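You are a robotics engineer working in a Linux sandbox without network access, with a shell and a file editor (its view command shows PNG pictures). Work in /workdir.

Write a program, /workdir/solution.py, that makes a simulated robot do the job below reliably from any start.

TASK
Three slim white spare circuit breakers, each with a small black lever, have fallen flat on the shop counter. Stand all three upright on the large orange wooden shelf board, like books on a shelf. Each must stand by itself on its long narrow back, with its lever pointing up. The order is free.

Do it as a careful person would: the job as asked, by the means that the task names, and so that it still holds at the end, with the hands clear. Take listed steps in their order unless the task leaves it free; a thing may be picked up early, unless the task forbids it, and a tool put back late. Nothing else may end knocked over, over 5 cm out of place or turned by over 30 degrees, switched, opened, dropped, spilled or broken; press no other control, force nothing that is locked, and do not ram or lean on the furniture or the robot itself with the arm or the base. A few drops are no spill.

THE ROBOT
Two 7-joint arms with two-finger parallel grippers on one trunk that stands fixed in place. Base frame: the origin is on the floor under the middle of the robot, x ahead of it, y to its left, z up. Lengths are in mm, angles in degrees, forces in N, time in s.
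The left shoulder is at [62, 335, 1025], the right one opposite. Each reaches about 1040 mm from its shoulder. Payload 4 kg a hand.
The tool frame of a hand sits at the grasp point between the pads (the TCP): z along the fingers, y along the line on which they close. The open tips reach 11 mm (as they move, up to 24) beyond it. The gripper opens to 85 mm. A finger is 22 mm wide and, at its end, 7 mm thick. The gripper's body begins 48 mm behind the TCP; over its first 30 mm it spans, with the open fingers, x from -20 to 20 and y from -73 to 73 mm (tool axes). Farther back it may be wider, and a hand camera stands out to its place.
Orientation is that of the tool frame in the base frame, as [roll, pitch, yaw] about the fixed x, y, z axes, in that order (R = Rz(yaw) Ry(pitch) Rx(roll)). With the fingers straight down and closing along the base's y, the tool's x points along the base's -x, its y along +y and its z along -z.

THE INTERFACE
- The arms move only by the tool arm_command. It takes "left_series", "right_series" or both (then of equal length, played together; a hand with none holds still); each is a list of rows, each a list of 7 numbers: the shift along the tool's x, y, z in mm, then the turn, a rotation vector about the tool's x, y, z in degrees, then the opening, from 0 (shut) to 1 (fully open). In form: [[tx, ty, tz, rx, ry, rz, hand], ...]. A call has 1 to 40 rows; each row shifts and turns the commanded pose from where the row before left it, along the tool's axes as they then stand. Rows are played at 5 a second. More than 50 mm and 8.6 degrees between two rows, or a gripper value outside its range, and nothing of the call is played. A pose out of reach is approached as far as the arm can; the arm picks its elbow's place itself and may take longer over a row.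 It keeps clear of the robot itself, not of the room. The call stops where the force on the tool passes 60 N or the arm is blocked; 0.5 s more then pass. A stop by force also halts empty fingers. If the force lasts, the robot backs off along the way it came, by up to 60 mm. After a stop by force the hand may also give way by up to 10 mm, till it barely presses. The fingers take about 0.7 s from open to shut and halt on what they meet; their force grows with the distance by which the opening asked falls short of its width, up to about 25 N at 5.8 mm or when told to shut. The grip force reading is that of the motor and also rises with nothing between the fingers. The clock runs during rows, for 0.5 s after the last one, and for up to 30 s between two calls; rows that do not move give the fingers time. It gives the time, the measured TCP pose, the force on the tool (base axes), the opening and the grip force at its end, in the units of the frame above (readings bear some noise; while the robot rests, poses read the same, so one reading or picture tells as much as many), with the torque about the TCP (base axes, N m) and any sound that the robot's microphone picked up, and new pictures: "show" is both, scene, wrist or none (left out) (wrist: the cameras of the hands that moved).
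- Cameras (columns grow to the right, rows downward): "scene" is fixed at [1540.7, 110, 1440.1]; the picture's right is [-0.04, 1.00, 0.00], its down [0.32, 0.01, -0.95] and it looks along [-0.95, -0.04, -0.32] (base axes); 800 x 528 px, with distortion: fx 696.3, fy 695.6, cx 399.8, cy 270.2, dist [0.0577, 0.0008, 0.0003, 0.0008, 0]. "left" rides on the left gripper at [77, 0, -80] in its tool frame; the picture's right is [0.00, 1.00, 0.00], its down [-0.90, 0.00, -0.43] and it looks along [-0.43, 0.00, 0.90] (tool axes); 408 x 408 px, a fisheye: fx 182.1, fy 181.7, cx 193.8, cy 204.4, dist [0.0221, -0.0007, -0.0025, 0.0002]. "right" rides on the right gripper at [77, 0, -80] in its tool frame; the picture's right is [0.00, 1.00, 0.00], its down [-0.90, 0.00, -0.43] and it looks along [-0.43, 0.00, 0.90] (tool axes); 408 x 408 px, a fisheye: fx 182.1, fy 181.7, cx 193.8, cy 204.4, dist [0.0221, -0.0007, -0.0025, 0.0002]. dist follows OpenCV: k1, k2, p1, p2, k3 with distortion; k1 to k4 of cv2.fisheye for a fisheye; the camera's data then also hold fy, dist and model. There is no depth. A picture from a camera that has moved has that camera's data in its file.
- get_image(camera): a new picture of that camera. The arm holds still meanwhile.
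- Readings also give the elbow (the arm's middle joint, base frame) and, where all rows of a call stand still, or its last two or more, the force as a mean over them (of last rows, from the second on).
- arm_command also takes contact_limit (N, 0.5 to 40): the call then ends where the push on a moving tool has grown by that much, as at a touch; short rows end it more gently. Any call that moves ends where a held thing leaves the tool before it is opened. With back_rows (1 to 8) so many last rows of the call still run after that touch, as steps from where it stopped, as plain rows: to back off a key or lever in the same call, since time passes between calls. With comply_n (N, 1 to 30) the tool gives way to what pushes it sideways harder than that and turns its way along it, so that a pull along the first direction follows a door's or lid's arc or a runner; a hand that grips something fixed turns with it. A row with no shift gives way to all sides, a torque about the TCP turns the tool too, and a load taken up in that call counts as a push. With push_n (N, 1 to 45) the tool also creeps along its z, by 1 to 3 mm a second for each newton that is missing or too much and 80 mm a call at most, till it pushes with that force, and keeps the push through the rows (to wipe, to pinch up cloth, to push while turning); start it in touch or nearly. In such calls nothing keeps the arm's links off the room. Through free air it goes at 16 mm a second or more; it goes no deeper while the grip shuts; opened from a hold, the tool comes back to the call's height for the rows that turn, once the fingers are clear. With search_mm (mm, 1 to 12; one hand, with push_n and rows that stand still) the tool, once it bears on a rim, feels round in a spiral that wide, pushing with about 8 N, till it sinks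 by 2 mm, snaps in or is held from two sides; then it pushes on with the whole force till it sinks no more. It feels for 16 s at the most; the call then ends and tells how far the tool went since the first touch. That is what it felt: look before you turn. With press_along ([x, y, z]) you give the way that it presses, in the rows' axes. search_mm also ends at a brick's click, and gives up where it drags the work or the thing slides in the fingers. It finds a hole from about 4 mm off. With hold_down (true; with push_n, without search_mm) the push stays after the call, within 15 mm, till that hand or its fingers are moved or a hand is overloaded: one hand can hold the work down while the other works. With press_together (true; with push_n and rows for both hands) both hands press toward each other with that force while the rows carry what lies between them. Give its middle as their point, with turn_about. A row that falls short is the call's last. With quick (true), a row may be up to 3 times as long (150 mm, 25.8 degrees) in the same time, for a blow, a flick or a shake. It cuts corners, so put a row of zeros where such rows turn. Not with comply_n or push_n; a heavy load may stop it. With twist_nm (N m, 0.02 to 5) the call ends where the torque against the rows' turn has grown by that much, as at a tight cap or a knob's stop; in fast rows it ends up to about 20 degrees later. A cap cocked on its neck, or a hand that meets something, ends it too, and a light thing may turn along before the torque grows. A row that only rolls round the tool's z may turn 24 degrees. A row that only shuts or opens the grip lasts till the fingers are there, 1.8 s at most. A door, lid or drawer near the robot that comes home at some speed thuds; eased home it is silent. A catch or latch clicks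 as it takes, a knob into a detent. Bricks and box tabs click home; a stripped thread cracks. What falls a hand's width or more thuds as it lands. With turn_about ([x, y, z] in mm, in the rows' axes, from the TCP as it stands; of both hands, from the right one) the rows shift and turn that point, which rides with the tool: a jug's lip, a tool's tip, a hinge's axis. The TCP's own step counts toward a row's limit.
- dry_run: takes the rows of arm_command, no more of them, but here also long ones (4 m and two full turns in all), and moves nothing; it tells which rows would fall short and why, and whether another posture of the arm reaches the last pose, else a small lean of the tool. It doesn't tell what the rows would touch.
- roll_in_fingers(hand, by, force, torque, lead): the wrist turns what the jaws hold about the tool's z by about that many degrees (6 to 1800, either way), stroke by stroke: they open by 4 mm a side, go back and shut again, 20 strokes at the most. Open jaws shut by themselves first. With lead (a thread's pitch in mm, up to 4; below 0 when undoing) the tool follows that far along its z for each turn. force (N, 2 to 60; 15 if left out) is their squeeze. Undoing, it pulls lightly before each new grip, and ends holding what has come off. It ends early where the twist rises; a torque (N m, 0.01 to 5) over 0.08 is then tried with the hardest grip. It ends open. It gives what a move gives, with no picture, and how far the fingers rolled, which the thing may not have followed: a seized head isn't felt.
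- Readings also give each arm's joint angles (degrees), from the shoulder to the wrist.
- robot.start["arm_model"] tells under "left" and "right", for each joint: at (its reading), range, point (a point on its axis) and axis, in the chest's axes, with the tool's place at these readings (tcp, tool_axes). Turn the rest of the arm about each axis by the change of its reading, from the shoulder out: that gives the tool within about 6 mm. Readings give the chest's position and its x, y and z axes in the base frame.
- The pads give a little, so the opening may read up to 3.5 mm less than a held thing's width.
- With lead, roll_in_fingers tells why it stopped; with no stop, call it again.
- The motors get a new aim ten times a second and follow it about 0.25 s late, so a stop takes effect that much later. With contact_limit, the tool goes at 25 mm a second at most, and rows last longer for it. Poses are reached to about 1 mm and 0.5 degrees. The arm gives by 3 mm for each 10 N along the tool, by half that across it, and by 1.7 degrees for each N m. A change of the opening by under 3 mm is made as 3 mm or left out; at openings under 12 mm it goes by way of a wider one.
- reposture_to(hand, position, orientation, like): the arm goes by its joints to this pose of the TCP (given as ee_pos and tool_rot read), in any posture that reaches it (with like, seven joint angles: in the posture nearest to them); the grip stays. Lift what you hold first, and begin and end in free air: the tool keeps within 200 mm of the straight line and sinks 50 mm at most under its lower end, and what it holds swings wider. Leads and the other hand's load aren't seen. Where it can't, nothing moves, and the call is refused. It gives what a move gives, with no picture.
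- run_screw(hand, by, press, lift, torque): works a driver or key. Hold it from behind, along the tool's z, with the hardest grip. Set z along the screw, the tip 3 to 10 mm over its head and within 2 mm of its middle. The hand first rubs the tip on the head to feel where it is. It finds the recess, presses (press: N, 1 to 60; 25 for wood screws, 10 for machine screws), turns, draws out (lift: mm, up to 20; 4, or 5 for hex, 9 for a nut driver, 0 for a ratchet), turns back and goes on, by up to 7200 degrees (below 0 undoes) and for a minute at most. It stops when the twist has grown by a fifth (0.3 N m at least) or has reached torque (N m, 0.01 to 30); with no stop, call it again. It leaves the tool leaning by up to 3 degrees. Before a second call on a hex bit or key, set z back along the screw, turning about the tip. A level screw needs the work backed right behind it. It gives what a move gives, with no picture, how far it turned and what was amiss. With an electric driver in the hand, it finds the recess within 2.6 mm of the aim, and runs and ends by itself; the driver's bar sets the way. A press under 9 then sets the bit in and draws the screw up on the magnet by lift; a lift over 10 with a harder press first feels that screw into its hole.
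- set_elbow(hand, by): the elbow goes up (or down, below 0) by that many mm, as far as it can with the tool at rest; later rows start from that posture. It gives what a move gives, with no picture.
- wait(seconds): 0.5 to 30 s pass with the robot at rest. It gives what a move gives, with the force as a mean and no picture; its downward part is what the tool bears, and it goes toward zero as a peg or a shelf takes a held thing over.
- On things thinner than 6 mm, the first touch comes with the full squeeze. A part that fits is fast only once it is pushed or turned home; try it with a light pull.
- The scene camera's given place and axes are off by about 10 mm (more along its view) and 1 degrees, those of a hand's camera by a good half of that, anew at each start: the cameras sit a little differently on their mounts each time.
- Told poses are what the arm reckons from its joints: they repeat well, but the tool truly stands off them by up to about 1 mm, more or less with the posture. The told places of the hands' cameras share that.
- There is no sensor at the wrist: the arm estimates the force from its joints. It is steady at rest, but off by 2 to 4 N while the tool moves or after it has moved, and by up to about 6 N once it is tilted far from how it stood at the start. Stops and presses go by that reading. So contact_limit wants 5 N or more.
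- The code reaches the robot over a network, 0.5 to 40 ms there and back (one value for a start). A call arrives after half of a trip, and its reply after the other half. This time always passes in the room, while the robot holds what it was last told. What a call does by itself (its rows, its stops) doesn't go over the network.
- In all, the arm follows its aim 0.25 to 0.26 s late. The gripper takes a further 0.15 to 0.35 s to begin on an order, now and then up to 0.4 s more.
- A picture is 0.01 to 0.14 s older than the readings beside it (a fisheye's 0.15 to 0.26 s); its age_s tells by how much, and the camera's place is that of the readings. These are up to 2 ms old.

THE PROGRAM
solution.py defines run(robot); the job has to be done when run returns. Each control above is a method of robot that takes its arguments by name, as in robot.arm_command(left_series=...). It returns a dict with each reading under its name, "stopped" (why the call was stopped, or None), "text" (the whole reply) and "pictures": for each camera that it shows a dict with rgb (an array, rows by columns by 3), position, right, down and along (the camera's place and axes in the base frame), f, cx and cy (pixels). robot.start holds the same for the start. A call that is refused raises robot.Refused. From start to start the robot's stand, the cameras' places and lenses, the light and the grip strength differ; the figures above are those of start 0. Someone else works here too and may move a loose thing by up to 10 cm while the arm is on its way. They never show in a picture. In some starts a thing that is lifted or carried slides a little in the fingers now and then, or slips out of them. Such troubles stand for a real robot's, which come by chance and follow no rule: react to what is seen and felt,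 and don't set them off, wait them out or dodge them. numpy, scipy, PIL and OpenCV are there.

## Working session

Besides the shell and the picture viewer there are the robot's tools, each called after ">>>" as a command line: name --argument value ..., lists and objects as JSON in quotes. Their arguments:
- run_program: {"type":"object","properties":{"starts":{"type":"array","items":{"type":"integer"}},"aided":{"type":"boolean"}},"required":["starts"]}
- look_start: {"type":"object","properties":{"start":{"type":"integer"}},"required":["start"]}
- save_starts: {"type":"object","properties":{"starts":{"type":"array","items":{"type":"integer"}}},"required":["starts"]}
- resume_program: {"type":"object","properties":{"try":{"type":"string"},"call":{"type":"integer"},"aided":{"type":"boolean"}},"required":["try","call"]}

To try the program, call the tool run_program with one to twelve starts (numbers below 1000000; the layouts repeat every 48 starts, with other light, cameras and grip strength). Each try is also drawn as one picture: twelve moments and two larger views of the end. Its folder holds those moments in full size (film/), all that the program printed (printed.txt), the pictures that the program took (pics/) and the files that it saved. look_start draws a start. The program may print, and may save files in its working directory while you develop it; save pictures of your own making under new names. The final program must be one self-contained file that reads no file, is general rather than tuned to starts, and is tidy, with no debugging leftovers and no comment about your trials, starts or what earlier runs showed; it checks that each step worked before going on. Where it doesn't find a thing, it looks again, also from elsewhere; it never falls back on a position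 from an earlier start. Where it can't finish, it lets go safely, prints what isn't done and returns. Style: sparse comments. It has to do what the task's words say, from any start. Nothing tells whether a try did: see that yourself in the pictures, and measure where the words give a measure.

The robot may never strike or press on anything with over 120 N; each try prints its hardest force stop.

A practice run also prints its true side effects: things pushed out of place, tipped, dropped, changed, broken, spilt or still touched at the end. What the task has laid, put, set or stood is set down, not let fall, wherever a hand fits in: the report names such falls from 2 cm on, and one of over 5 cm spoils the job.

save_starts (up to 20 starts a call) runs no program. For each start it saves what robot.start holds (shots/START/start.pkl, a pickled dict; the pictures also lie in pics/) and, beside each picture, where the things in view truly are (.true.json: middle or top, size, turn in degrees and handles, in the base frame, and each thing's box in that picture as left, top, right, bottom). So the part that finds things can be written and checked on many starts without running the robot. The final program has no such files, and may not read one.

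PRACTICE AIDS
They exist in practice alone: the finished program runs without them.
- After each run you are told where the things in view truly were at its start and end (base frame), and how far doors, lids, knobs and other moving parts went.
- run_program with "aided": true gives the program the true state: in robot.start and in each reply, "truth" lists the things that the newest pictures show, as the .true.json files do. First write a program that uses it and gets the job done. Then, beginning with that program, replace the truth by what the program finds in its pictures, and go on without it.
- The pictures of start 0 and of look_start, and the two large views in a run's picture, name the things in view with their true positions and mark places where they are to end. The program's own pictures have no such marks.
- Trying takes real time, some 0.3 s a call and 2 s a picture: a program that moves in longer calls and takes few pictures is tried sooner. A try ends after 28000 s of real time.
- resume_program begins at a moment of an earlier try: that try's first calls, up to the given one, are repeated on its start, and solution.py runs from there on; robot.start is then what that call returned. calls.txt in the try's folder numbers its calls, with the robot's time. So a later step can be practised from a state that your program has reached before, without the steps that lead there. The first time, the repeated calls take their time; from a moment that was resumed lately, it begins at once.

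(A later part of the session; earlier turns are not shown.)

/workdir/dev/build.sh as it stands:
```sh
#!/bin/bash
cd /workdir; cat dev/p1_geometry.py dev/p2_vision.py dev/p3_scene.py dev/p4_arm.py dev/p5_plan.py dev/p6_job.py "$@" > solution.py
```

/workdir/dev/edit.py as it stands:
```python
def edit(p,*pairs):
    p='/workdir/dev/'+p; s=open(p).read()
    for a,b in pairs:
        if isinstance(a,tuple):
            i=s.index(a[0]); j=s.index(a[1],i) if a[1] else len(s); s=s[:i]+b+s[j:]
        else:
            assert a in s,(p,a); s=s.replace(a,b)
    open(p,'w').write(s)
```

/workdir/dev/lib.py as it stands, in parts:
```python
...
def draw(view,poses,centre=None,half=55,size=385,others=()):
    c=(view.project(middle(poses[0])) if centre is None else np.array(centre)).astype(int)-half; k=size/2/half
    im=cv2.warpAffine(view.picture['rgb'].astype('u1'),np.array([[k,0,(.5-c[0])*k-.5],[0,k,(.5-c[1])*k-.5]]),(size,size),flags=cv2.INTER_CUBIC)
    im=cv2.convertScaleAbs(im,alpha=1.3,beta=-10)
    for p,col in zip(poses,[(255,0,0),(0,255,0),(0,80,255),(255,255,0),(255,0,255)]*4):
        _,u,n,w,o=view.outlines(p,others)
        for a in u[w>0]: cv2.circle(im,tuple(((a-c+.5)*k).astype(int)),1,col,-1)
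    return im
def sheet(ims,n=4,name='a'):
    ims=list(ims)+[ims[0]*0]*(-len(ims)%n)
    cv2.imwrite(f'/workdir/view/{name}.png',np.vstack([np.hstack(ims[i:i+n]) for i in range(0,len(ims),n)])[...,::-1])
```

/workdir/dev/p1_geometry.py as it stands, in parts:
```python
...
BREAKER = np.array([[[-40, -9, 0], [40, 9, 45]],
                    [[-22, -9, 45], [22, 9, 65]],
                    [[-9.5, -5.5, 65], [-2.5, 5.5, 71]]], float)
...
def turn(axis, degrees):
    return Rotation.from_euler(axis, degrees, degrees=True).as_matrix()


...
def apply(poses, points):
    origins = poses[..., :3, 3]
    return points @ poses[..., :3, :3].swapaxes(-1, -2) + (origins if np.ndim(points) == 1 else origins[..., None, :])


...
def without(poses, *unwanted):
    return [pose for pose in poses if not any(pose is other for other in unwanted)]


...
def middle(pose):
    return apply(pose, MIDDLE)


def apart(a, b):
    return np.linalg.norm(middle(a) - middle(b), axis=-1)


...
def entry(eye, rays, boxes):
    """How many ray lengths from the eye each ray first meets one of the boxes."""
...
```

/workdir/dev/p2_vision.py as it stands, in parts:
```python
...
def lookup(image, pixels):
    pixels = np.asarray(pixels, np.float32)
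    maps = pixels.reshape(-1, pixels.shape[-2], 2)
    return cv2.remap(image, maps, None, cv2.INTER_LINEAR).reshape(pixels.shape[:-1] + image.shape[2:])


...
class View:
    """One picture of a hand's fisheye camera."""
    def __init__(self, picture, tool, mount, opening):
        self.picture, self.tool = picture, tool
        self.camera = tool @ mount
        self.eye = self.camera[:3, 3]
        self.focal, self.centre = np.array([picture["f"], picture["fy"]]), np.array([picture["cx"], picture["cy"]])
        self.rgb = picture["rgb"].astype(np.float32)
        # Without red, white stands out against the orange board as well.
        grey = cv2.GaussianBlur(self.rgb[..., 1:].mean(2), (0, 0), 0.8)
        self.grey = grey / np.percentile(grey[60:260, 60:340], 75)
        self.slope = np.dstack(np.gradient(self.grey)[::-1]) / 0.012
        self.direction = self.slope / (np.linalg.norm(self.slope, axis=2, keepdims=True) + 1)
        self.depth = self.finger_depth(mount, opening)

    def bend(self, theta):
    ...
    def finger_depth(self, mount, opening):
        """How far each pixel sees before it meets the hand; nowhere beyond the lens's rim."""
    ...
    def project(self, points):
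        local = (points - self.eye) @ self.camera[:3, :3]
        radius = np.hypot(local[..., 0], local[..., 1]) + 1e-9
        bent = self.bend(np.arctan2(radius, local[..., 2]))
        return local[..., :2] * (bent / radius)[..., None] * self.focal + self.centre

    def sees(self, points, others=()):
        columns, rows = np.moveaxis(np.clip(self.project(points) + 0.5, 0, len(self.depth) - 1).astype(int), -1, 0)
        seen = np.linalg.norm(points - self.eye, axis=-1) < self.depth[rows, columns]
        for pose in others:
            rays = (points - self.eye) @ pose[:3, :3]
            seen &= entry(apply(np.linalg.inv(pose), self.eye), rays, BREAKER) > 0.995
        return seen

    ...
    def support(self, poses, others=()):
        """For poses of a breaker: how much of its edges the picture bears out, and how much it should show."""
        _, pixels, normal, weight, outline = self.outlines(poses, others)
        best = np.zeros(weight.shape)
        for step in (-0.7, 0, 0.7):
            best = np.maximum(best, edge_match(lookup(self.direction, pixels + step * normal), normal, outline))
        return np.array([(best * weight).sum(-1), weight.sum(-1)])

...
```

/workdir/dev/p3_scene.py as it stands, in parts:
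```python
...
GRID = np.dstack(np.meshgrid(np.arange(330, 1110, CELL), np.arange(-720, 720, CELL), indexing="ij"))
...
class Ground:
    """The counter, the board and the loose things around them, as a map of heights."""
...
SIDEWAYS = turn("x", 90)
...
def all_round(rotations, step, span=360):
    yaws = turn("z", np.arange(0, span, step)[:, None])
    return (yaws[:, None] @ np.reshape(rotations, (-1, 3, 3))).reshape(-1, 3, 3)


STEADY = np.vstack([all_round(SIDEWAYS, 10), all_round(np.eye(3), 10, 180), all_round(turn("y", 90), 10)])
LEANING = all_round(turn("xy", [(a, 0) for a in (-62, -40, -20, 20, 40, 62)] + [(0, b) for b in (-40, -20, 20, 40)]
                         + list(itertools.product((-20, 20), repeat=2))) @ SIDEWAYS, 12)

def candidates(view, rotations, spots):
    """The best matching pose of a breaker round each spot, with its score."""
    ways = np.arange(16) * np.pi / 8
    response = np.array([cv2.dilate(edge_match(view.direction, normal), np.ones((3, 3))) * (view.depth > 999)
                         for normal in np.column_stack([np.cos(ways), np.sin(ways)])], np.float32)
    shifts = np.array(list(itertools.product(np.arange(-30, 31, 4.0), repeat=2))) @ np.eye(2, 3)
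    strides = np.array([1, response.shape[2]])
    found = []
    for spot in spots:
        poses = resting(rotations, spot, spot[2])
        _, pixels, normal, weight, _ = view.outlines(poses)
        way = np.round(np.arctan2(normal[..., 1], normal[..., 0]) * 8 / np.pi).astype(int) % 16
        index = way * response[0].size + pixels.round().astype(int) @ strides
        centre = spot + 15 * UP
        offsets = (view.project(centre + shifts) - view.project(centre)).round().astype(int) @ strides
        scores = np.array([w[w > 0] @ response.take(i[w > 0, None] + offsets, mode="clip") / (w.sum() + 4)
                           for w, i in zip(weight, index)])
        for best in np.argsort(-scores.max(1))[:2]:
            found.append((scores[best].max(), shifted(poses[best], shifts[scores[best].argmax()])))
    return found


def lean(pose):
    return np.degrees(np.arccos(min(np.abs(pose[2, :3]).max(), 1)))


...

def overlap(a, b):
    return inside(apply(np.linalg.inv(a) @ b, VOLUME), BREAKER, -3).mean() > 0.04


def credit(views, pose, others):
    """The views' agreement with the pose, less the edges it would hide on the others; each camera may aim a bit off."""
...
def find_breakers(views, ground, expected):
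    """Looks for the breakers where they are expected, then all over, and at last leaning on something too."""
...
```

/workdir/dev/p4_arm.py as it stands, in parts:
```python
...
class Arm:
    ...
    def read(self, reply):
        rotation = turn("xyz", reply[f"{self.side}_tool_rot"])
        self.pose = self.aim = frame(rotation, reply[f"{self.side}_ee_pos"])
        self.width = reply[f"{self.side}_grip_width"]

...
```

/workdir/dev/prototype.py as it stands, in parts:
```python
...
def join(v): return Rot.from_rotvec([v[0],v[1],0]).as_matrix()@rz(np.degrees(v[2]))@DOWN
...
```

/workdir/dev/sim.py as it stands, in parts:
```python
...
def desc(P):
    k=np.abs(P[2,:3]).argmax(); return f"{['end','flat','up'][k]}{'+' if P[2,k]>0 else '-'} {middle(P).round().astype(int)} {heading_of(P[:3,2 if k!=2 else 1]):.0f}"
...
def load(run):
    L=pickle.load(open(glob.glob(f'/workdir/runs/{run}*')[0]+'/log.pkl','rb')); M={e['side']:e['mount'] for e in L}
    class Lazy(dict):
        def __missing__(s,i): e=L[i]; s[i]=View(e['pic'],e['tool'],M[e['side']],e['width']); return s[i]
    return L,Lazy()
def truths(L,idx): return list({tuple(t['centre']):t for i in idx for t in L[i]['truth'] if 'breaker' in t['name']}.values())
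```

View /workdir/view/a.png

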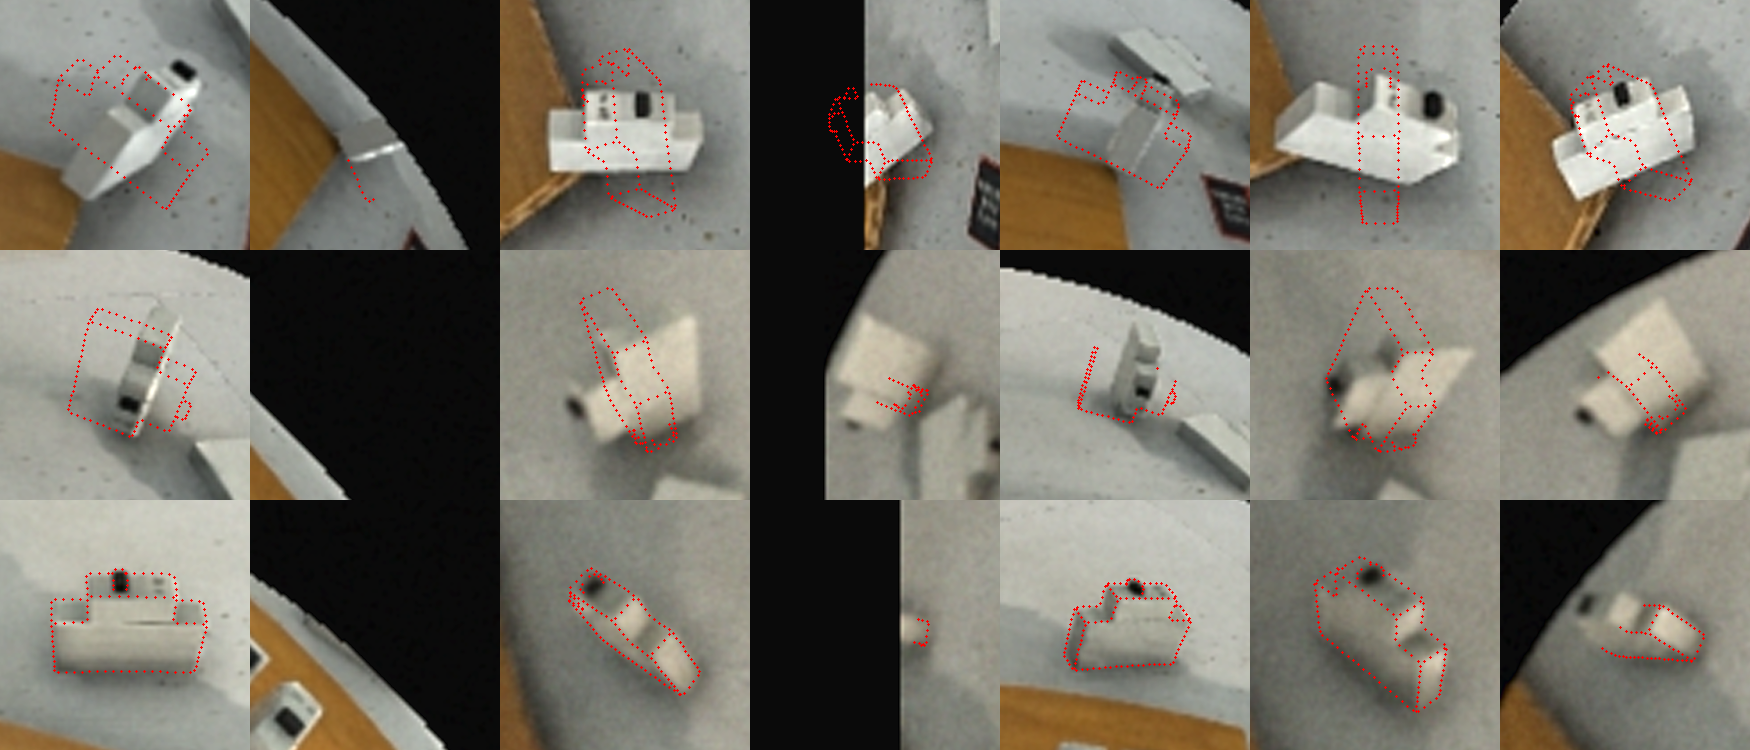

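```bash
cd /workdir && cat > dev/mkset.py <<'EOF'
exec(open('dev/sim.py').read())
import os
cases=[]; seen=set(); rng=np.random.default_rng(0)
for d in sorted(glob.glob('runs/01[1356789]*'))+sorted(glob.glob('runs/02*')):
    if not os.path.exists(d+'/log.pkl'): continue
    L=pickle.load(open(d+'/log.pkl','rb')); M={e['side']:e['mount'] for e in L}; prev=-1
    for i,e in enumerate(L):
        if 'ground' not in e: continue
        n=10 if i-prev>=10 else 3; prev=i
        if not e['truth']: continue
        T=truths(L,range(i-2,i+1))
        if len(T)!=3: continue
        for t in T:
            plain=(t['tilt']==90 and t['foot_top_z']==[1060,1078] and t['centre'][1]<-50) or (t['tilt']==0 and t['foot_top_z'][0]==1092)
            key=(d,tuple(np.round(np.array(t['centre'])/8)))
            if key in seen or (plain and rng.random()>0.02): continue
            seen.add(key)
            cases.append(dict(name=f'{d[5:]}#{i+1}',views=[(dict(x['pic'],rgb=x['pic']['rgb'].astype('u1')),x['tool'],M[x['side']]) for x in L[i-(7 if n==10 else 3)+1:i+1]],ground=e['ground'],found=e['breakers'],truth=t,all=T))
for k in range(0,len(cases),10): pickle.dump(cases[k:k+10],open(f'dev/set{k//10}.pkl','wb'))
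for c in cases: t=c['truth']; print(c['name'],len(c['views']),t['centre'],t['tilt'],t['foot_top_z'],len(c['found']))
EOF
python dev/mkset.py | paste - - | cut -c1-200; grep -h 'MISHAP deliver stopped' runs/0{10,11,13,15}*/log.txt | awk '{print $6}' | sort -n | uniq -c | tr '\n' ';'
```

```text
011_start13#7 3 [800.0, -56.0, 1069.0] 90 [1060.0, 1078.0] 3	011_start13#23 3 [702.0, 301.0, 1128.0] 0 [1092.0, 1164.0] 3
011_start14#35 3 [763.0, 10.0, 1096.0] 0 [1060.0, 1132.0] 3	011_start15#21 3 [668.0, 26.0, 1070.0] 89 [1060.0, 1081.0] 3
011_start16#31 3 [665.0, -222.0, 1069.0] 90 [1060.0, 1078.0] 3	011_start16#43 3 [750.0, 54.0, 1087.0] 57 [1060.0, 1114.0] 3
011_start16#47 3 [625.0, 27.0, 1069.0] 90 [1060.0, 1078.0] 3	011_start16#51 3 [633.0, 96.0, 1073.0] 96 [1059.0, 1087.0] 3
011_start17#3 3 [750.0, -196.0, 1069.0] 90 [1060.0, 1078.0] 3	011_start18#31 3 [680.0, 173.0, 1128.0] 0 [1092.0, 1164.0] 3
013_start22#29 3 [699.0, -231.0, 1069.0] 90 [1060.0, 1078.0] 3	013_start25#13 3 [707.0, 203.0, 1128.0] 0 [1092.0, 1164.0] 3
013_start28#23 3 [705.0, 207.0, 1128.0] 0 [1092.0, 1164.0] 3	013_start29#29 3 [688.0, 256.0, 1128.0] 0 [1092.0, 1164.0] 3
013_start31#13 3 [694.0, 242.0, 1128.0] 0 [1092.0, 1164.0] 3	015_start33#19 3 [736.0, 34.0, 1096.0] 0 [1060.0, 1132.0] 3
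015_start33#30 7 [733.0, 43.0, 1112.0] 33 [1060.0, 1164.0] 2	015_start33#173 7 [754.0, -45.0, 1069.0] 90 [1060.0, 1078.0] 2
015_start33#219 7 [707.0, 256.0, 1128.0] 0 [1092.0, 1164.0] 2	015_start34#18 7 [877.0, -44.0, 1100.0] 90 [1060.0, 1140.0] 2
015_start34#51 7 [709.0, 29.0, 1069.0] 90 [1060.0, 1078.0] 2	015_start34#79 7 [698.0, 249.0, 1128.0] 0 [1092.0, 1164.0] 2
015_start34#79 7 [824.0, 76.0, 1096.0] 0 [1060.0, 1132.0] 2	015_start34#112 7 [752.0, 23.0, 1069.0] 90 [1060.0, 1078.0] 2
015_start34#123 7 [725.0, 32.0, 1069.0] 90 [1060.0, 1078.0] 2	015_start34#145 7 [750.0, 47.0, 1069.0] 90 [1060.0, 1078.0] 2
015_start35#25 3 [814.0, 6.0, 1069.0] 90 [1060.0, 1078.0] 3	015_start35#45 3 [739.0, 40.0, 1069.0] 90 [1060.0, 1078.0] 3
015_start35#49 3 [716.0, 27.0, 1069.0] 90 [1060.0, 1078.0] 3	015_start35#57 3 [682.0, 70.0, 1086.0] 59 [1060.0, 1113.0] 3
015_start35#81 3 [824.0, 69.0, 1069.0] 90 [1060.0, 1078.0] 3	015_start36#31 3 [685.0, 234.0, 1128.0] 0 [1092.0, 1164.0] 3
015_start37#3 3 [600.0, -286.0, 1069.0] 90 [1060.0, 1078.0] 3	015_start37#21 3 [795.0, 13.0, 1069.0] 90 [1060.0, 1078.0] 3
015_start39#7 3 [800.0, -106.0, 1069.0] 90 [1060.0, 1078.0] 3	015_start39#25 3 [721.0, 17.0, 1069.0] 90 [1060.0, 1078.0] 3
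015_start39#37 3 [781.0, -2.0, 1069.0] 90 [1060.0, 1078.0] 3	015_start39#41 3 [671.0, 42.0, 1069.0] 90 [1060.0, 1078.0] 3
015_start39#45 3 [733.0, 143.0, 1101.0] 90 [1092.0, 1110.0] 3	015_start39#49 3 [757.0, 365.0, 1101.0] 90 [1092.0, 1110.0] 3
015_start39#53 3 [684.0, 358.0, 1101.0] 90 [1092.0, 1110.0] 3	
      1 4;      9 5;      6 6;      3 7;      2 8;      2 9;      4 10;      2 11;      1 13;      2 14;      1 25;      1 28;      1 36;
```

```bash
cd /workdir && cat > /tmp/e.py <<'EOF'
exec(open('/workdir/dev/edit.py').read())
edit('p2_vision.py',
('''        self.depth = self.finger_depth(mount, opening)
''','''        self.specks = cv2.dilate(1 - self.grey / (cv2.GaussianBlur(self.grey, (0, 0), 3.5) + 0.01), np.ones((3, 3)))
        self.depth = self.finger_depth(mount, opening)
'''))
edit('p3_scene.py',
(('LEANING = ','def candidates'),'''LEANING = all_round([*turn("xy", [(a, 0) for a in (-62, -40, -20, 20, 40, 62)] + [(0, b) for b in (-40, -20, 20, 40)]
                           + list(itertools.product((-20, 20), repeat=2))) @ SIDEWAYS,
                     *turn("y", [[18], [36], [54], [72], [126], [144], [162], [180]])], 12)


'''),
('def overlap(a, b):','''def shows_lever(views, pose, others):
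    """How clearly the pictures show a black speck where the lever would be, from 0 to 1."""
    lever, marks = apply(pose, np.array([[-6, 0, 69.0]])), [0.3]
    for view in views:
        eye = apply(np.linalg.inv(pose), view.eye)
        if view.sees(lever, others)[0] and entry(eye, [-6, 0, 69] - eye, BREAKER[:2]) > 1:
            marks += [np.clip(lookup(view.specks, view.project(lever))[0] / 0.3 - 0.3, 0, 1)] * 3
    return np.mean(marks)


def overlap(a, b):'''))
EOF
python /tmp/e.py && dev/build.sh && cat > dev/t23.py <<'EOF'
exec(open('dev/sim.py').read())
cv2.setNumThreads(1)
out=[]
files=sorted(glob.glob('dev/set*.pkl')); cases=[c for f in files for c in pickle.load(open(f,'rb'))][int(sys.argv[1])::2]
b3=best_three
def best_three(views,pool):
    global POOL; POOL=list(pool); f,s=b3(views,pool)
    return f,[x if i<2 and any(apart(p,e)<8 for e in E) else 0 for i,(p,x) in enumerate(zip(f,s))]
for c in cases:
    V=[View(p,t,m,85) for p,t,m in c['views']]; G=Ground(c['ground'][0],GRID[...,0]<440,*c['ground'][1:])
    cen=lambda P: apply(P,np.array([0,0,36.])); t=c['truth']
    E=[p for p in c['found'] if np.linalg.norm(cen(p)-t['centre'])>20][:2]
    t0=time.time(); find_breakers(V,G,E); dt=time.time()-t0
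    R=[(credit(V,p,E),shows_lever(V,p,E),fav,np.linalg.norm(cen(p)-t['centre']),p) for p,fav in POOL if not any(overlap(p,e) for e in E)]
    out.append((c['name'],t,len(V),R,[(credit(V,e,without(E,e)),shows_lever(V,e,without(E,e))) for e in E],dt))
pickle.dump(out,open(f'/tmp/t23_{sys.argv[1]}.pkl','wb'))
EOF
export OMP_NUM_THREADS=1 OPENBLAS_NUM_THREADS=1; (python dev/t23.py 0 & python dev/t23.py 1; wait) 2>&1 | tail -5; echo done
```

```text
Still running in the background as job /tmp/bash_jobs.1000/ce96a9fe514c (pid 3382).
```

```bash
cd /workdir && cat /tmp/bash_jobs.1000/ce96a9fe514c/stdout; cat > dev/t24.py <<'EOF'
exec(open('dev/sim.py').read())
O=sorted([o for k in (0,1) for o in pickle.load(open(f'/tmp/t23_{k}.pkl','rb'))],key=lambda o:o[0])
W=float(sys.argv[1])
for name,t,n,R,E,dt in O:
    sc=lambda r:r[0]+r[2]+W*(r[1]-0.3)*(r[0]>0)
    f=lambda rs:(lambda r:'%.2f(c%.2f l%.1f)'%(sc(r),r[0],r[1]))(max(rs,key=sc)) if rs else '-'
    true=[r for r in R if r[3]<6]; b=max(R,key=sc)
    print(name[4:],n,'t%d z%d'%(t['tilt'],t['centre'][2]),'true',f(true),'near',f([r for r in R if 6<=r[3]<60]),'far',f([r for r in R if r[3]>=60]),'|',' '.join('%.2f/%.1f'%e for e in E),'%.0fs'%dt,'' if b[3]<6 else 'WRONG')
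EOF
python dev/t24.py 0.15
```

```text
done
start13#23 3 t0 z1128 true 0.69(c0.60 l0.9) near 0.49(c0.53 l0.3) far 0.44(c0.40 l0.8) | 0.67/0.9 0.61/0.9 41s 
start13#7 3 t90 z1069 true 0.71(c0.62 l0.9) near 0.59(c0.54 l0.9) far 0.45(c0.41 l0.8) | 0.69/0.8 0.68/0.8 42s 
start14#35 3 t0 z1096 true 0.57(c0.48 l0.9) near 0.48(c0.47 l0.6) far 0.47(c0.51 l0.3) | 0.59/0.9 0.60/0.9 42s 
start15#21 3 t89 z1070 true 0.73(c0.64 l0.9) near 0.54(c0.51 l0.8) far 0.47(c0.43 l0.8) | 0.69/0.9 0.58/0.9 41s 
start16#31 3 t90 z1069 true 0.76(c0.68 l0.8) near 0.67(c0.63 l0.8) far 0.49(c0.49 l0.3) | 0.68/0.9 0.64/0.9 37s 
start16#43 3 t57 z1087 true 0.74(c0.69 l0.9) near 0.64(c0.59 l0.9) far 0.50(c0.50 l0.3) | 0.67/0.9 0.65/0.9 36s 
start16#47 3 t90 z1069 true 0.73(c0.64 l0.9) near 0.63(c0.58 l0.9) far 0.50(c0.50 l0.3) | 0.68/0.9 0.63/0.9 37s 
start16#51 3 t96 z1073 true 0.69(c0.61 l0.8) near 0.53(c0.59 l0.2) far 0.52(c0.52 l0.3) | 0.66/0.9 0.64/0.9 37s 
start17#3 3 t90 z1069 true 0.80(c0.72 l0.8) near 0.66(c0.63 l0.8) far 0.48(c0.52 l0.3) | 0.75/0.8 0.64/0.9 39s 
start18#31 3 t0 z1128 true 0.70(c0.61 l0.9) near 0.33(c0.36 l0.1) far 0.50(c0.54 l0.3) | 0.66/0.8 0.61/0.9 41s 
start22#29 3 t90 z1069 true 0.76(c0.68 l0.8) near 0.68(c0.64 l0.8) far 0.52(c0.56 l0.3) | 0.67/0.9 0.65/0.8 41s 
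start25#13 3 t0 z1128 true 0.76(c0.67 l0.9) near 0.45(c0.48 l0.1) far 0.47(c0.51 l0.3) | 0.64/0.8 0.62/0.8 41s 
start28#23 3 t0 z1128 true 0.66(c0.57 l0.9) near 0.35(c0.39 l0.3) far 0.47(c0.39 l0.8) | 0.62/0.9 0.61/0.8 40s 
start29#29 3 t0 z1128 true 0.79(c0.70 l0.9) near 0.48(c0.49 l0.2) far 0.46(c0.50 l0.3) | 0.66/0.8 0.60/0.9 40s 
start31#13 3 t0 z1128 true 0.79(c0.70 l0.9) near 0.45(c0.46 l0.2) far 0.47(c0.43 l0.8) | 0.65/0.8 0.61/0.9 35s 
start33#173 7 t90 z1069 true 0.77(c0.67 l0.9) near 0.62(c0.52 l0.9) far 0.68(c0.64 l0.8) | 0.61/0.9 78s 
start33#19 3 t0 z1096 true 0.65(c0.56 l0.9) near 0.46(c0.41 l0.9) far 0.48(c0.52 l0.3) | 0.70/0.8 0.61/0.9 36s 
start33#219 7 t0 z1128 true 0.80(c0.70 l1.0) near 0.50(c0.49 l0.4) far 0.67(c0.63 l0.8) | 0.68/0.9 77s 
start33#30 7 t33 z1112 true 0.66(c0.63 l0.8) near 0.47(c0.50 l0.4) far 0.42(c0.40 l0.5) | 0.69/0.9 0.62/0.9 78s 
start34#112 7 t90 z1069 true 0.68(c0.59 l0.9) near 0.56(c0.50 l0.7) far 0.46(c0.36 l0.9) | 0.70/1.0 84s 
start34#123 7 t90 z1069 true 0.66(c0.57 l0.9) near 0.60(c0.51 l0.9) far 0.47(c0.37 l0.9) | 0.70/1.0 84s 
start34#145 7 t90 z1069 true 0.58(c0.53 l0.6) near 0.56(c0.52 l0.6) far 0.42(c0.33 l0.9) | 0.70/1.0 86s 
start34#18 7 t90 z1100 true 0.55(c0.46 l1.0) near 0.29(c0.33 l0.3) far 0.43(c0.47 l0.3) | 0.64/0.9 0.61/0.9 84s 
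start34#51 7 t90 z1069 true 0.64(c0.54 l1.0) near 0.51(c0.47 l0.8) far 0.57(c0.47 l1.0) | 0.58/0.9 83s 
start34#79 7 t0 z1096 true 0.47(c0.37 l0.9) near 0.25(c0.29 l0.3) far 0.44(c0.48 l0.3) | 0.69/1.0 0.53/1.0 85s 
start34#79 7 t0 z1128 true 0.78(c0.69 l1.0) near 0.51(c0.41 l1.0) far 0.47(c0.37 l0.9) | 0.53/1.0 83s 
start35#25 3 t90 z1069 true 0.60(c0.60 l0.3) near 0.57(c0.57 l0.3) far 0.45(c0.49 l0.3) | 0.69/0.9 0.64/0.3 38s 
start35#45 3 t90 z1069 true 0.68(c0.59 l0.9) near 0.55(c0.53 l0.7) far 0.50(c0.46 l0.8) | 0.70/0.9 0.59/0.3 37s 
start35#49 3 t90 z1069 true 0.75(c0.65 l0.9) near 0.62(c0.53 l0.9) far 0.48(c0.44 l0.8) | 0.70/0.9 0.58/0.3 38s 
start35#57 3 t59 z1086 true 0.79(c0.74 l0.9) near 0.71(c0.66 l0.9) far 0.46(c0.38 l0.8) | 0.72/0.9 0.60/0.3 37s 
start35#81 3 t90 z1069 true 0.56(c0.56 l0.3) near 0.53(c0.53 l0.3) far 0.49(c0.53 l0.3) | 0.71/0.9 0.73/0.9 37s 
start36#31 3 t0 z1128 true 0.69(c0.60 l0.9) near 0.32(c0.36 l0.3) far 0.47(c0.51 l0.3) | 0.60/0.9 0.56/0.9 38s 
start37#21 3 t90 z1069 true 0.61(c0.61 l0.3) near 0.48(c0.48 l0.3) far 0.47(c0.51 l0.3) | 0.69/0.9 0.61/0.9 39s 
start37#3 3 t90 z1069 true 0.83(c0.75 l0.8) near - far 0.48(c0.52 l0.3) | 0.67/0.8 0.61/0.9 38s 
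start39#25 3 t90 z1069 true 0.66(c0.57 l0.9) near 0.41(c0.42 l0.5) far 0.44(c0.48 l0.3) | 0.67/0.9 0.58/0.9 40s 
start39#37 3 t90 z1069 true 0.64(c0.54 l0.9) near 0.53(c0.48 l0.9) far 0.47(c0.47 l0.3) | 0.62/0.9 0.59/0.9 41s 
start39#41 3 t90 z1069 true 0.75(c0.65 l0.9) near 0.61(c0.60 l0.7) far 0.50(c0.46 l0.8) | 0.60/0.9 0.63/0.9 40s 
start39#45 3 t90 z1101 true 0.75(c0.67 l0.8) near 0.49(c0.56 l0.1) far 0.44(c0.40 l0.8) | 0.60/0.9 0.60/0.9 40s 
start39#49 3 t90 z1101 true 0.75(c0.67 l0.8) near 0.68(c0.65 l0.8) far 0.48(c0.52 l0.3) | 0.61/0.9 0.59/0.9 40s 
start39#53 3 t90 z1101 true 0.82(c0.74 l0.8) near 0.79(c0.72 l0.8) far 0.45(c0.49 l0.3) | 0.62/0.9 0.56/0.9 39s 
start39#7 3 t90 z1069 true 0.68(c0.59 l0.9) near 0.58(c0.53 l0.9) far 0.45(c0.41 l0.8) | 0.66/0.8 0.71/0.8 40s 
```

```bash
cd /workdir && cat > dev/t25.py <<'EOF'
exec(open('dev/sim.py').read())
O=sorted([o for k in (0,1) for o in pickle.load(open(f'/tmp/t23_{k}.pkl','rb'))],key=lambda o:o[0])
C={(c['name'],tuple(c['truth']['centre'])):c for f in sorted(glob.glob('dev/set*.pkl')) for c in pickle.load(open(f,'rb'))}
ims=[]
for name,t,n,R,E,dt in O[::2]:
    c=C[name,tuple(t['centre'])]; V=[View(p,tt,m,85) for p,tt,m in c['views']]
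    sc=lambda r:r[0]+r[2]+.15*(r[1]-0.3)*(r[0]>0)
    far=[r for r in R if min(np.linalg.norm(middle(r[4])-a['centre']) for a in c['all'])>60]; b=max(far,key=sc); P=b[4]
    tr=max([r for r in R if r[3]<6],key=sc)[4]
    ex=[int(v.support(P)[1]) for v in V]
    print(name[4:],'%.2f'%sc(b),desc(P),'lean %.0f'%lean(P),ex,'true',[int(v.support(tr)[1]) for v in V])
    ims.append(draw(V[np.argmax(ex)],[P],half=45,size=220))
sheet(ims,7)
EOF
python dev/t25.py
```

```text
start13#23 0.44 flat- [ 563 -479 1085] -117 lean 30 [0, 0, 41] true [39, 41, 0]
start14#35 0.47 up- [ 451 -264 1103] 5 lean 12 [0, 0, 36] true [31, 44, 37]
start16#31 0.49 flat+ [ 469 -459 1068] -179 lean 0 [0, 0, 23] true [19, 27, 37]
start16#47 0.50 flat+ [ 470 -455 1071] 180 lean 0 [0, 0, 23] true [32, 36, 35]
start17#3 0.48 up- [ 451 -233 1098] 180 lean 0 [0, 0, 37] true [12, 41, 42]
start22#29 0.52 up- [ 455 -266 1102] 5 lean 16 [0, 0, 37] true [7, 43, 46]
start28#23 0.47 flat- [ 521 -580 1071] 144 lean 0 [0, 0, 34] true [39, 43, 12]
start31#13 0.47 flat+ [ 556 -528 1085] -107 lean 32 [0, 0, 35] true [44, 41, 11]
start33#19 0.48 up- [ 452 -264 1099] -173 lean 17 [0, 0, 37] true [24, 44, 40]
start33#30 0.42 end- [ 673 -630 1106] 86 lean 0 [0, 0, 0, 40, 0, 0, 25] true [38, 0, 41, 31, 19, 48, 40]
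start34#123 0.46 up- [ 455 -123 1103] 4 lean 22 [31, 6, 0, 0, 6, 37, 28] true [46, 12, 41, 25, 33, 50, 37]
start34#18 0.43 up- [ 457 -148 1104] -2 lean 19 [24, 2, 0, 0, 3, 41, 33] true [29, 0, 42, 10, 16, 41, 24]
start34#79 0.44 up- [ 458 -124 1107] -3 lean 21 [25, 5, 0, 0, 7, 42, 25] true [43, 0, 37, 3, 34, 43, 17]
start35#25 0.45 up- [ 443 -235 1087] -179 lean 0 [1, 0, 37] true [28, 42, 37]
start35#49 0.48 flat+ [ 706 -593 1073] -6 lean 9 [0, 9, 34] true [31, 47, 36]
start35#81 0.49 up- [ 454 -271 1107] -174 lean 14 [0, 0, 38] true [30, 40, 34]
start37#21 0.47 up- [ 454 -275 1102] 5 lean 15 [0, 0, 38] true [29, 44, 38]
start39#25 0.44 up- [ 455 -304 1101] 4 lean 14 [0, 0, 27] true [30, 45, 41]
start39#41 0.50 flat- [ 544 -539 1074] -109 lean 26 [0, 0, 36] true [33, 44, 40]
start39#49 0.48 up- [ 457 -272 1103] -178 lean 14 [0, 0, 37] true [47, 32, 0]
start39#7 0.45 flat+ [ 541 -510 1094] 133 lean 34 [0, 0, 35] true [25, 39, 44]
```

View /workdir/view/a.png

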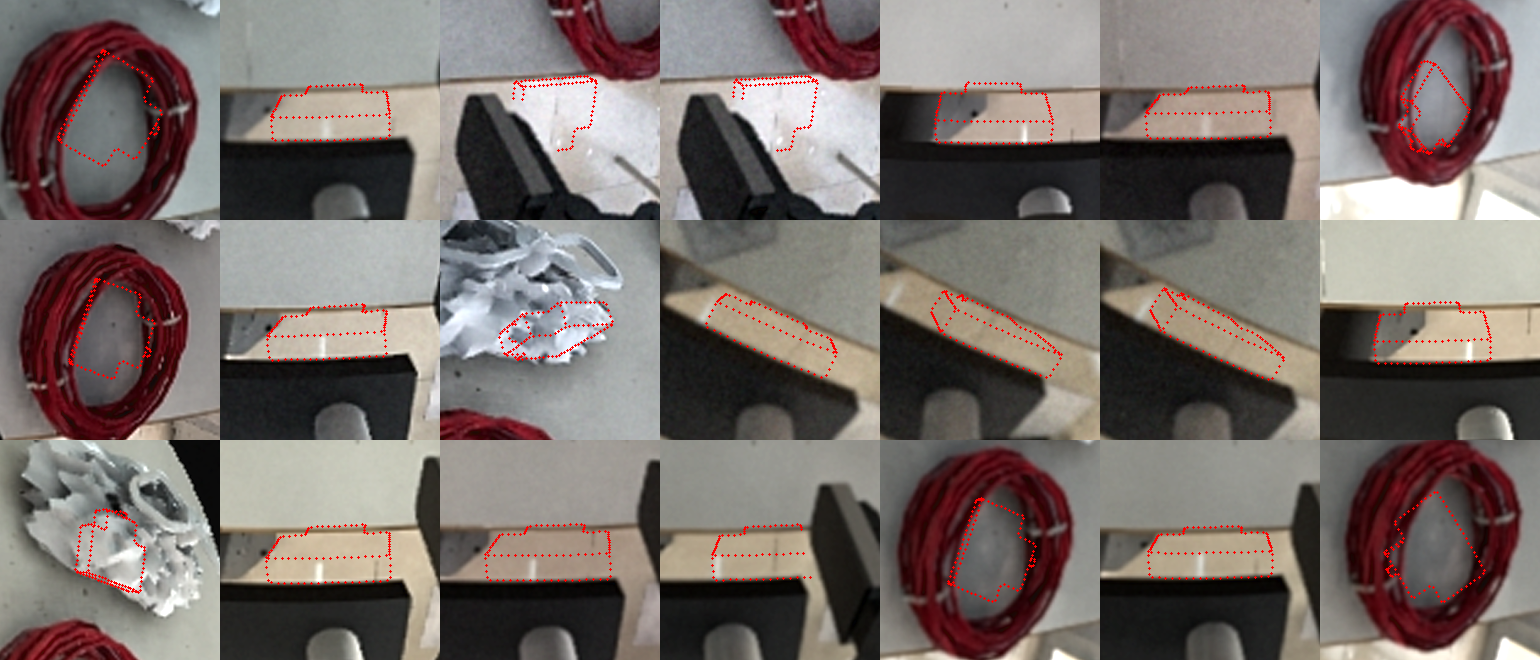

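```bash
cd /workdir && grep -n 'w0 q' runs/015_start3*/log.txt | sed -E 's/ b1[01][0-9.]+//g; s/ cam [-0-9.>]+//; s/ lean0//g' | cut -c1-170; awk '/MOVE.*w0 q/{n++} n>=1&&n<=1||n==4' runs/015_start33/log.txt | grep -A7 'w0 q' | cut -c1-170; awk '/MOVE.*w0 q/{n++} n==1' runs/015_start34/log.txt | head -8 | cut -c1-170
```

```text
runs/015_start33/log.txt:189:MOVE 3s done0 c7.4 right w0 q2.1 tilt 30>30 | flat+ [717.0, -93.7, 1068.4] h-65 > flat+ [704.1, -142.0, 1068.4] h-65
runs/015_start33/log.txt:216:MOVE 3s done0 c7.3 right w0 q2.1 tilt 30>30 | flat+ [712.1, -109.2, 1068.4] h-63 > flat+ [712.1, -139.2, 1068.4] h-63
runs/015_start33/log.txt:243:MOVE 4s done0 c7.3 right w0 q2.1 tilt 30>30 | flat+ [712.2, -109.2, 1068.4] h-63 > flat+ [712.2, -139.2, 1068.4] h-63
runs/015_start33/log.txt:270:MOVE 4s done0 c7.3 right w0 q2.1 tilt 30>30 | flat+ [712.3, -109.2, 1068.4] h-63 > flat+ [712.3, -139.2, 1068.4] h-63
runs/015_start33/log.txt:297:MOVE 4s done0 c7.3 right w0 q2.1 tilt 30>30 | flat+ [712.1, -109.2, 1068.4] h-63 > flat+ [712.1, -139.2, 1068.4] h-63
runs/015_start33/log.txt:324:MOVE 4s done0 c7.3 right w0 q2.1 tilt 30>30 | flat+ [712.4, -109.2, 1068.4] h-64 > flat+ [712.4, -139.2, 1068.4] h-64
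runs/015_start33/log.txt:351:MOVE 3s done0 c7.3 right w0 q2.1 tilt 30>30 | flat+ [712.4, -109.3, 1068.4] h-64 > flat+ [712.4, -139.3, 1068.4] h-64
runs/015_start33/log.txt:378:MOVE 3s done0 c7.3 right w0 q2.1 tilt 30>30 | flat+ [712.3, -109.2, 1068.4] h-64 > flat+ [712.3, -139.2, 1068.4] h-64
runs/015_start33/log.txt:405:MOVE 3s done0 c7.3 right w0 q2.1 tilt 30>30 | flat+ [712.3, -109.6, 1068.4] h-64 > flat+ [712.3, -139.6, 1068.4] h-64
runs/015_start33/log.txt:495:MOVE 3s done0 c7.9 right w0 q2.1 tilt 30>30 | flat+ [747.7, -42.9, 1068.4] h-24 > flat+ [727.0, -120.2, 1068.4] h-24
runs/015_start34/log.txt:332:MOVE 2s done1 c7.5 right w0 q2.2 tilt 45>45 | flat- [757.9, 21.2, 1070.1] h157 > flat- [728.9, 29.0, 1070.1] h157
runs/015_start35/log.txt:209:MOVE 3s done1 c8.1 right w0 q2.2 tilt 45>45 | flat- [744.3, 38.2, 1070.8] h172 > flat- [718.4, 23.2, 1070.8] h172
MOVE 3s done0 c7.4 right w0 q2.1 tilt 30>30 cam 0.5>0.5 | flat+ [717.0, -93.7, 1068.4] h-65 lean0 b1059.4 > flat+ [704.1, -142.0, 1068.4] h-65 lean0 b1059.4
    571 r [689, -104, 1152] t30 e0.6/0.3 w84.8 q[33, 29, 26, 58, -17, 66, 10] F[1.6, 2.8, 1.1] 
  AIM #53 flat+ [717.1, -93.7, 1069.6] h-65 lean0 b1060.6 err [-0.4, -0.2, 0.6] true t90 y-66.0
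    573 r [714, -95, 1120] t30 e0.6/0.3 w19.6 q[32, 33, 25, 57, -19, 63, 10] F[1.7, 0.2, 1.1] 
    576 r [715, -95, 1104] t30 e6.2/0.2 w19.6 q[32, 33, 25, 60, -18, 60, 11] F[1.1, 0.4, 2.5] stopped in row 13 (right hand): touch's line, as far along as the tool got
    579 r [702, -140, 1104] t31 e3.1/0.9 w20.0 q[28, 29, 24, 67, -20, 56, 16] F[1.3, 6.7, 7.1] 
    581 r [687, -146, 1138] t31 e6.5/0.2 w19.6 q[28, 26, 24, 65, -18, 61, 15] F[-0.5, 1.3, -1.3] 
    584 r [580, -51, 1282] t28 e1.2/0.3 w85.2 q[37, 23, 21, 41, -13, 89, 7] F[0.3, 2.2, 0.8] 
--
MOVE 4s done0 c7.3 right w0 q2.1 tilt 30>30 cam 0.5>0.5 | flat+ [712.3, -109.2, 1068.4] h-63 lean0 b1059.4 > flat+ [712.3, -139.2, 1068.4] h-63 lean0 b1059.4
    895 r [685, -119, 1152] t30 e0.8/0.1 w84.8 q[29, 27, 19, 60, -12, 64, 7] F[2.0, 5.6, -0.4] 
  AIM #86 flat+ [712.2, -109.1, 1069.5] h-63 lean0 b1060.5 err [-0.1, -0.4, 0.5] true t90 y-63.0
    898 r [710, -110, 1120] t30 e0.5/0.2 w20.0 q[28, 31, 18, 59, -13, 61, 7] F[-0.4, 1.1, -0.3] 
    900 r [709, -110, 1104] t30 e6.4/0.2 w20.0 q[28, 31, 18, 62, -13, 58, 8] F[1.8, 2.2, 1.8] stopped in row 11 (right hand): touch's line, as far along as the tool got
    902 r [710, -137, 1104] t31 e3.2/0.7 w20.8 q[25, 30, 17, 65, -14, 57, 12] F[1.0, 7.0, 5.8] 
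    905 r [696, -142, 1140] t31 e5.0/0.4 w20.0 q[24, 27, 17, 62, -14, 62, 11] F[1.0, 1.5, 0.1] 
    908 r [580, -50, 1282] t28 e0.5/0.2 w85.2 q[34, 23, 14, 40, -9, 90, 5] F[1.7, 1.4, 0.8] 
MOVE 2s done1 c7.5 right w0 q2.2 tilt 45>45 cam 0.7>0.7 | flat- [757.9, 21.2, 1070.1] h157 lean0 b1061.1 > flat- [728.9, 29.0, 1070.1] h157 lean0 b1061.1
    1198 r [715, -1, 1144] t45 e0.5/0.3 w85.3 q[42, 30, 28, 68, -24, 41, 16] F[0.1, -1.4, -1.3] 
  AIM #113 flat- [757.0, 20.5, 1070.5] h157 lean0 b1061.5 err [-0.5, -0.1, 1.5] true t90 y-23.0
    1200 r [749, 17, 1120] t45 e0.8/0.1 w19.7 q[40, 36, 26, 62, -26, 41, 15] F[-1.1, -1.6, -1.4] 
    1203 r [749, 17, 1103] t45 e5.3/0.4 w19.7 q[39, 36, 25, 65, -26, 38, 16] F[-1.3, -1.8, 0.3] stopped in row 13 (right hand): touch's line, as far along as the tool got
    1205 r [721, 26, 1102] t46 e0.9/0.6 w19.7 q[43, 33, 26, 71, -25, 34, 15] F[-0.3, -1.8, 5.9] 
    1207 r [702, 16, 1131] t46 e7.4/0.0 w19.7 q[45, 29, 27, 72, -23, 36, 14] F[0.3, -2.0, -1.2] 
    1211 r [580, -50, 1282] t28 e0.4/0.2 w85.3 q[40, 24, 28, 40, -17, 90, 9] F[-0.6, -1.0, -0.3] 
```

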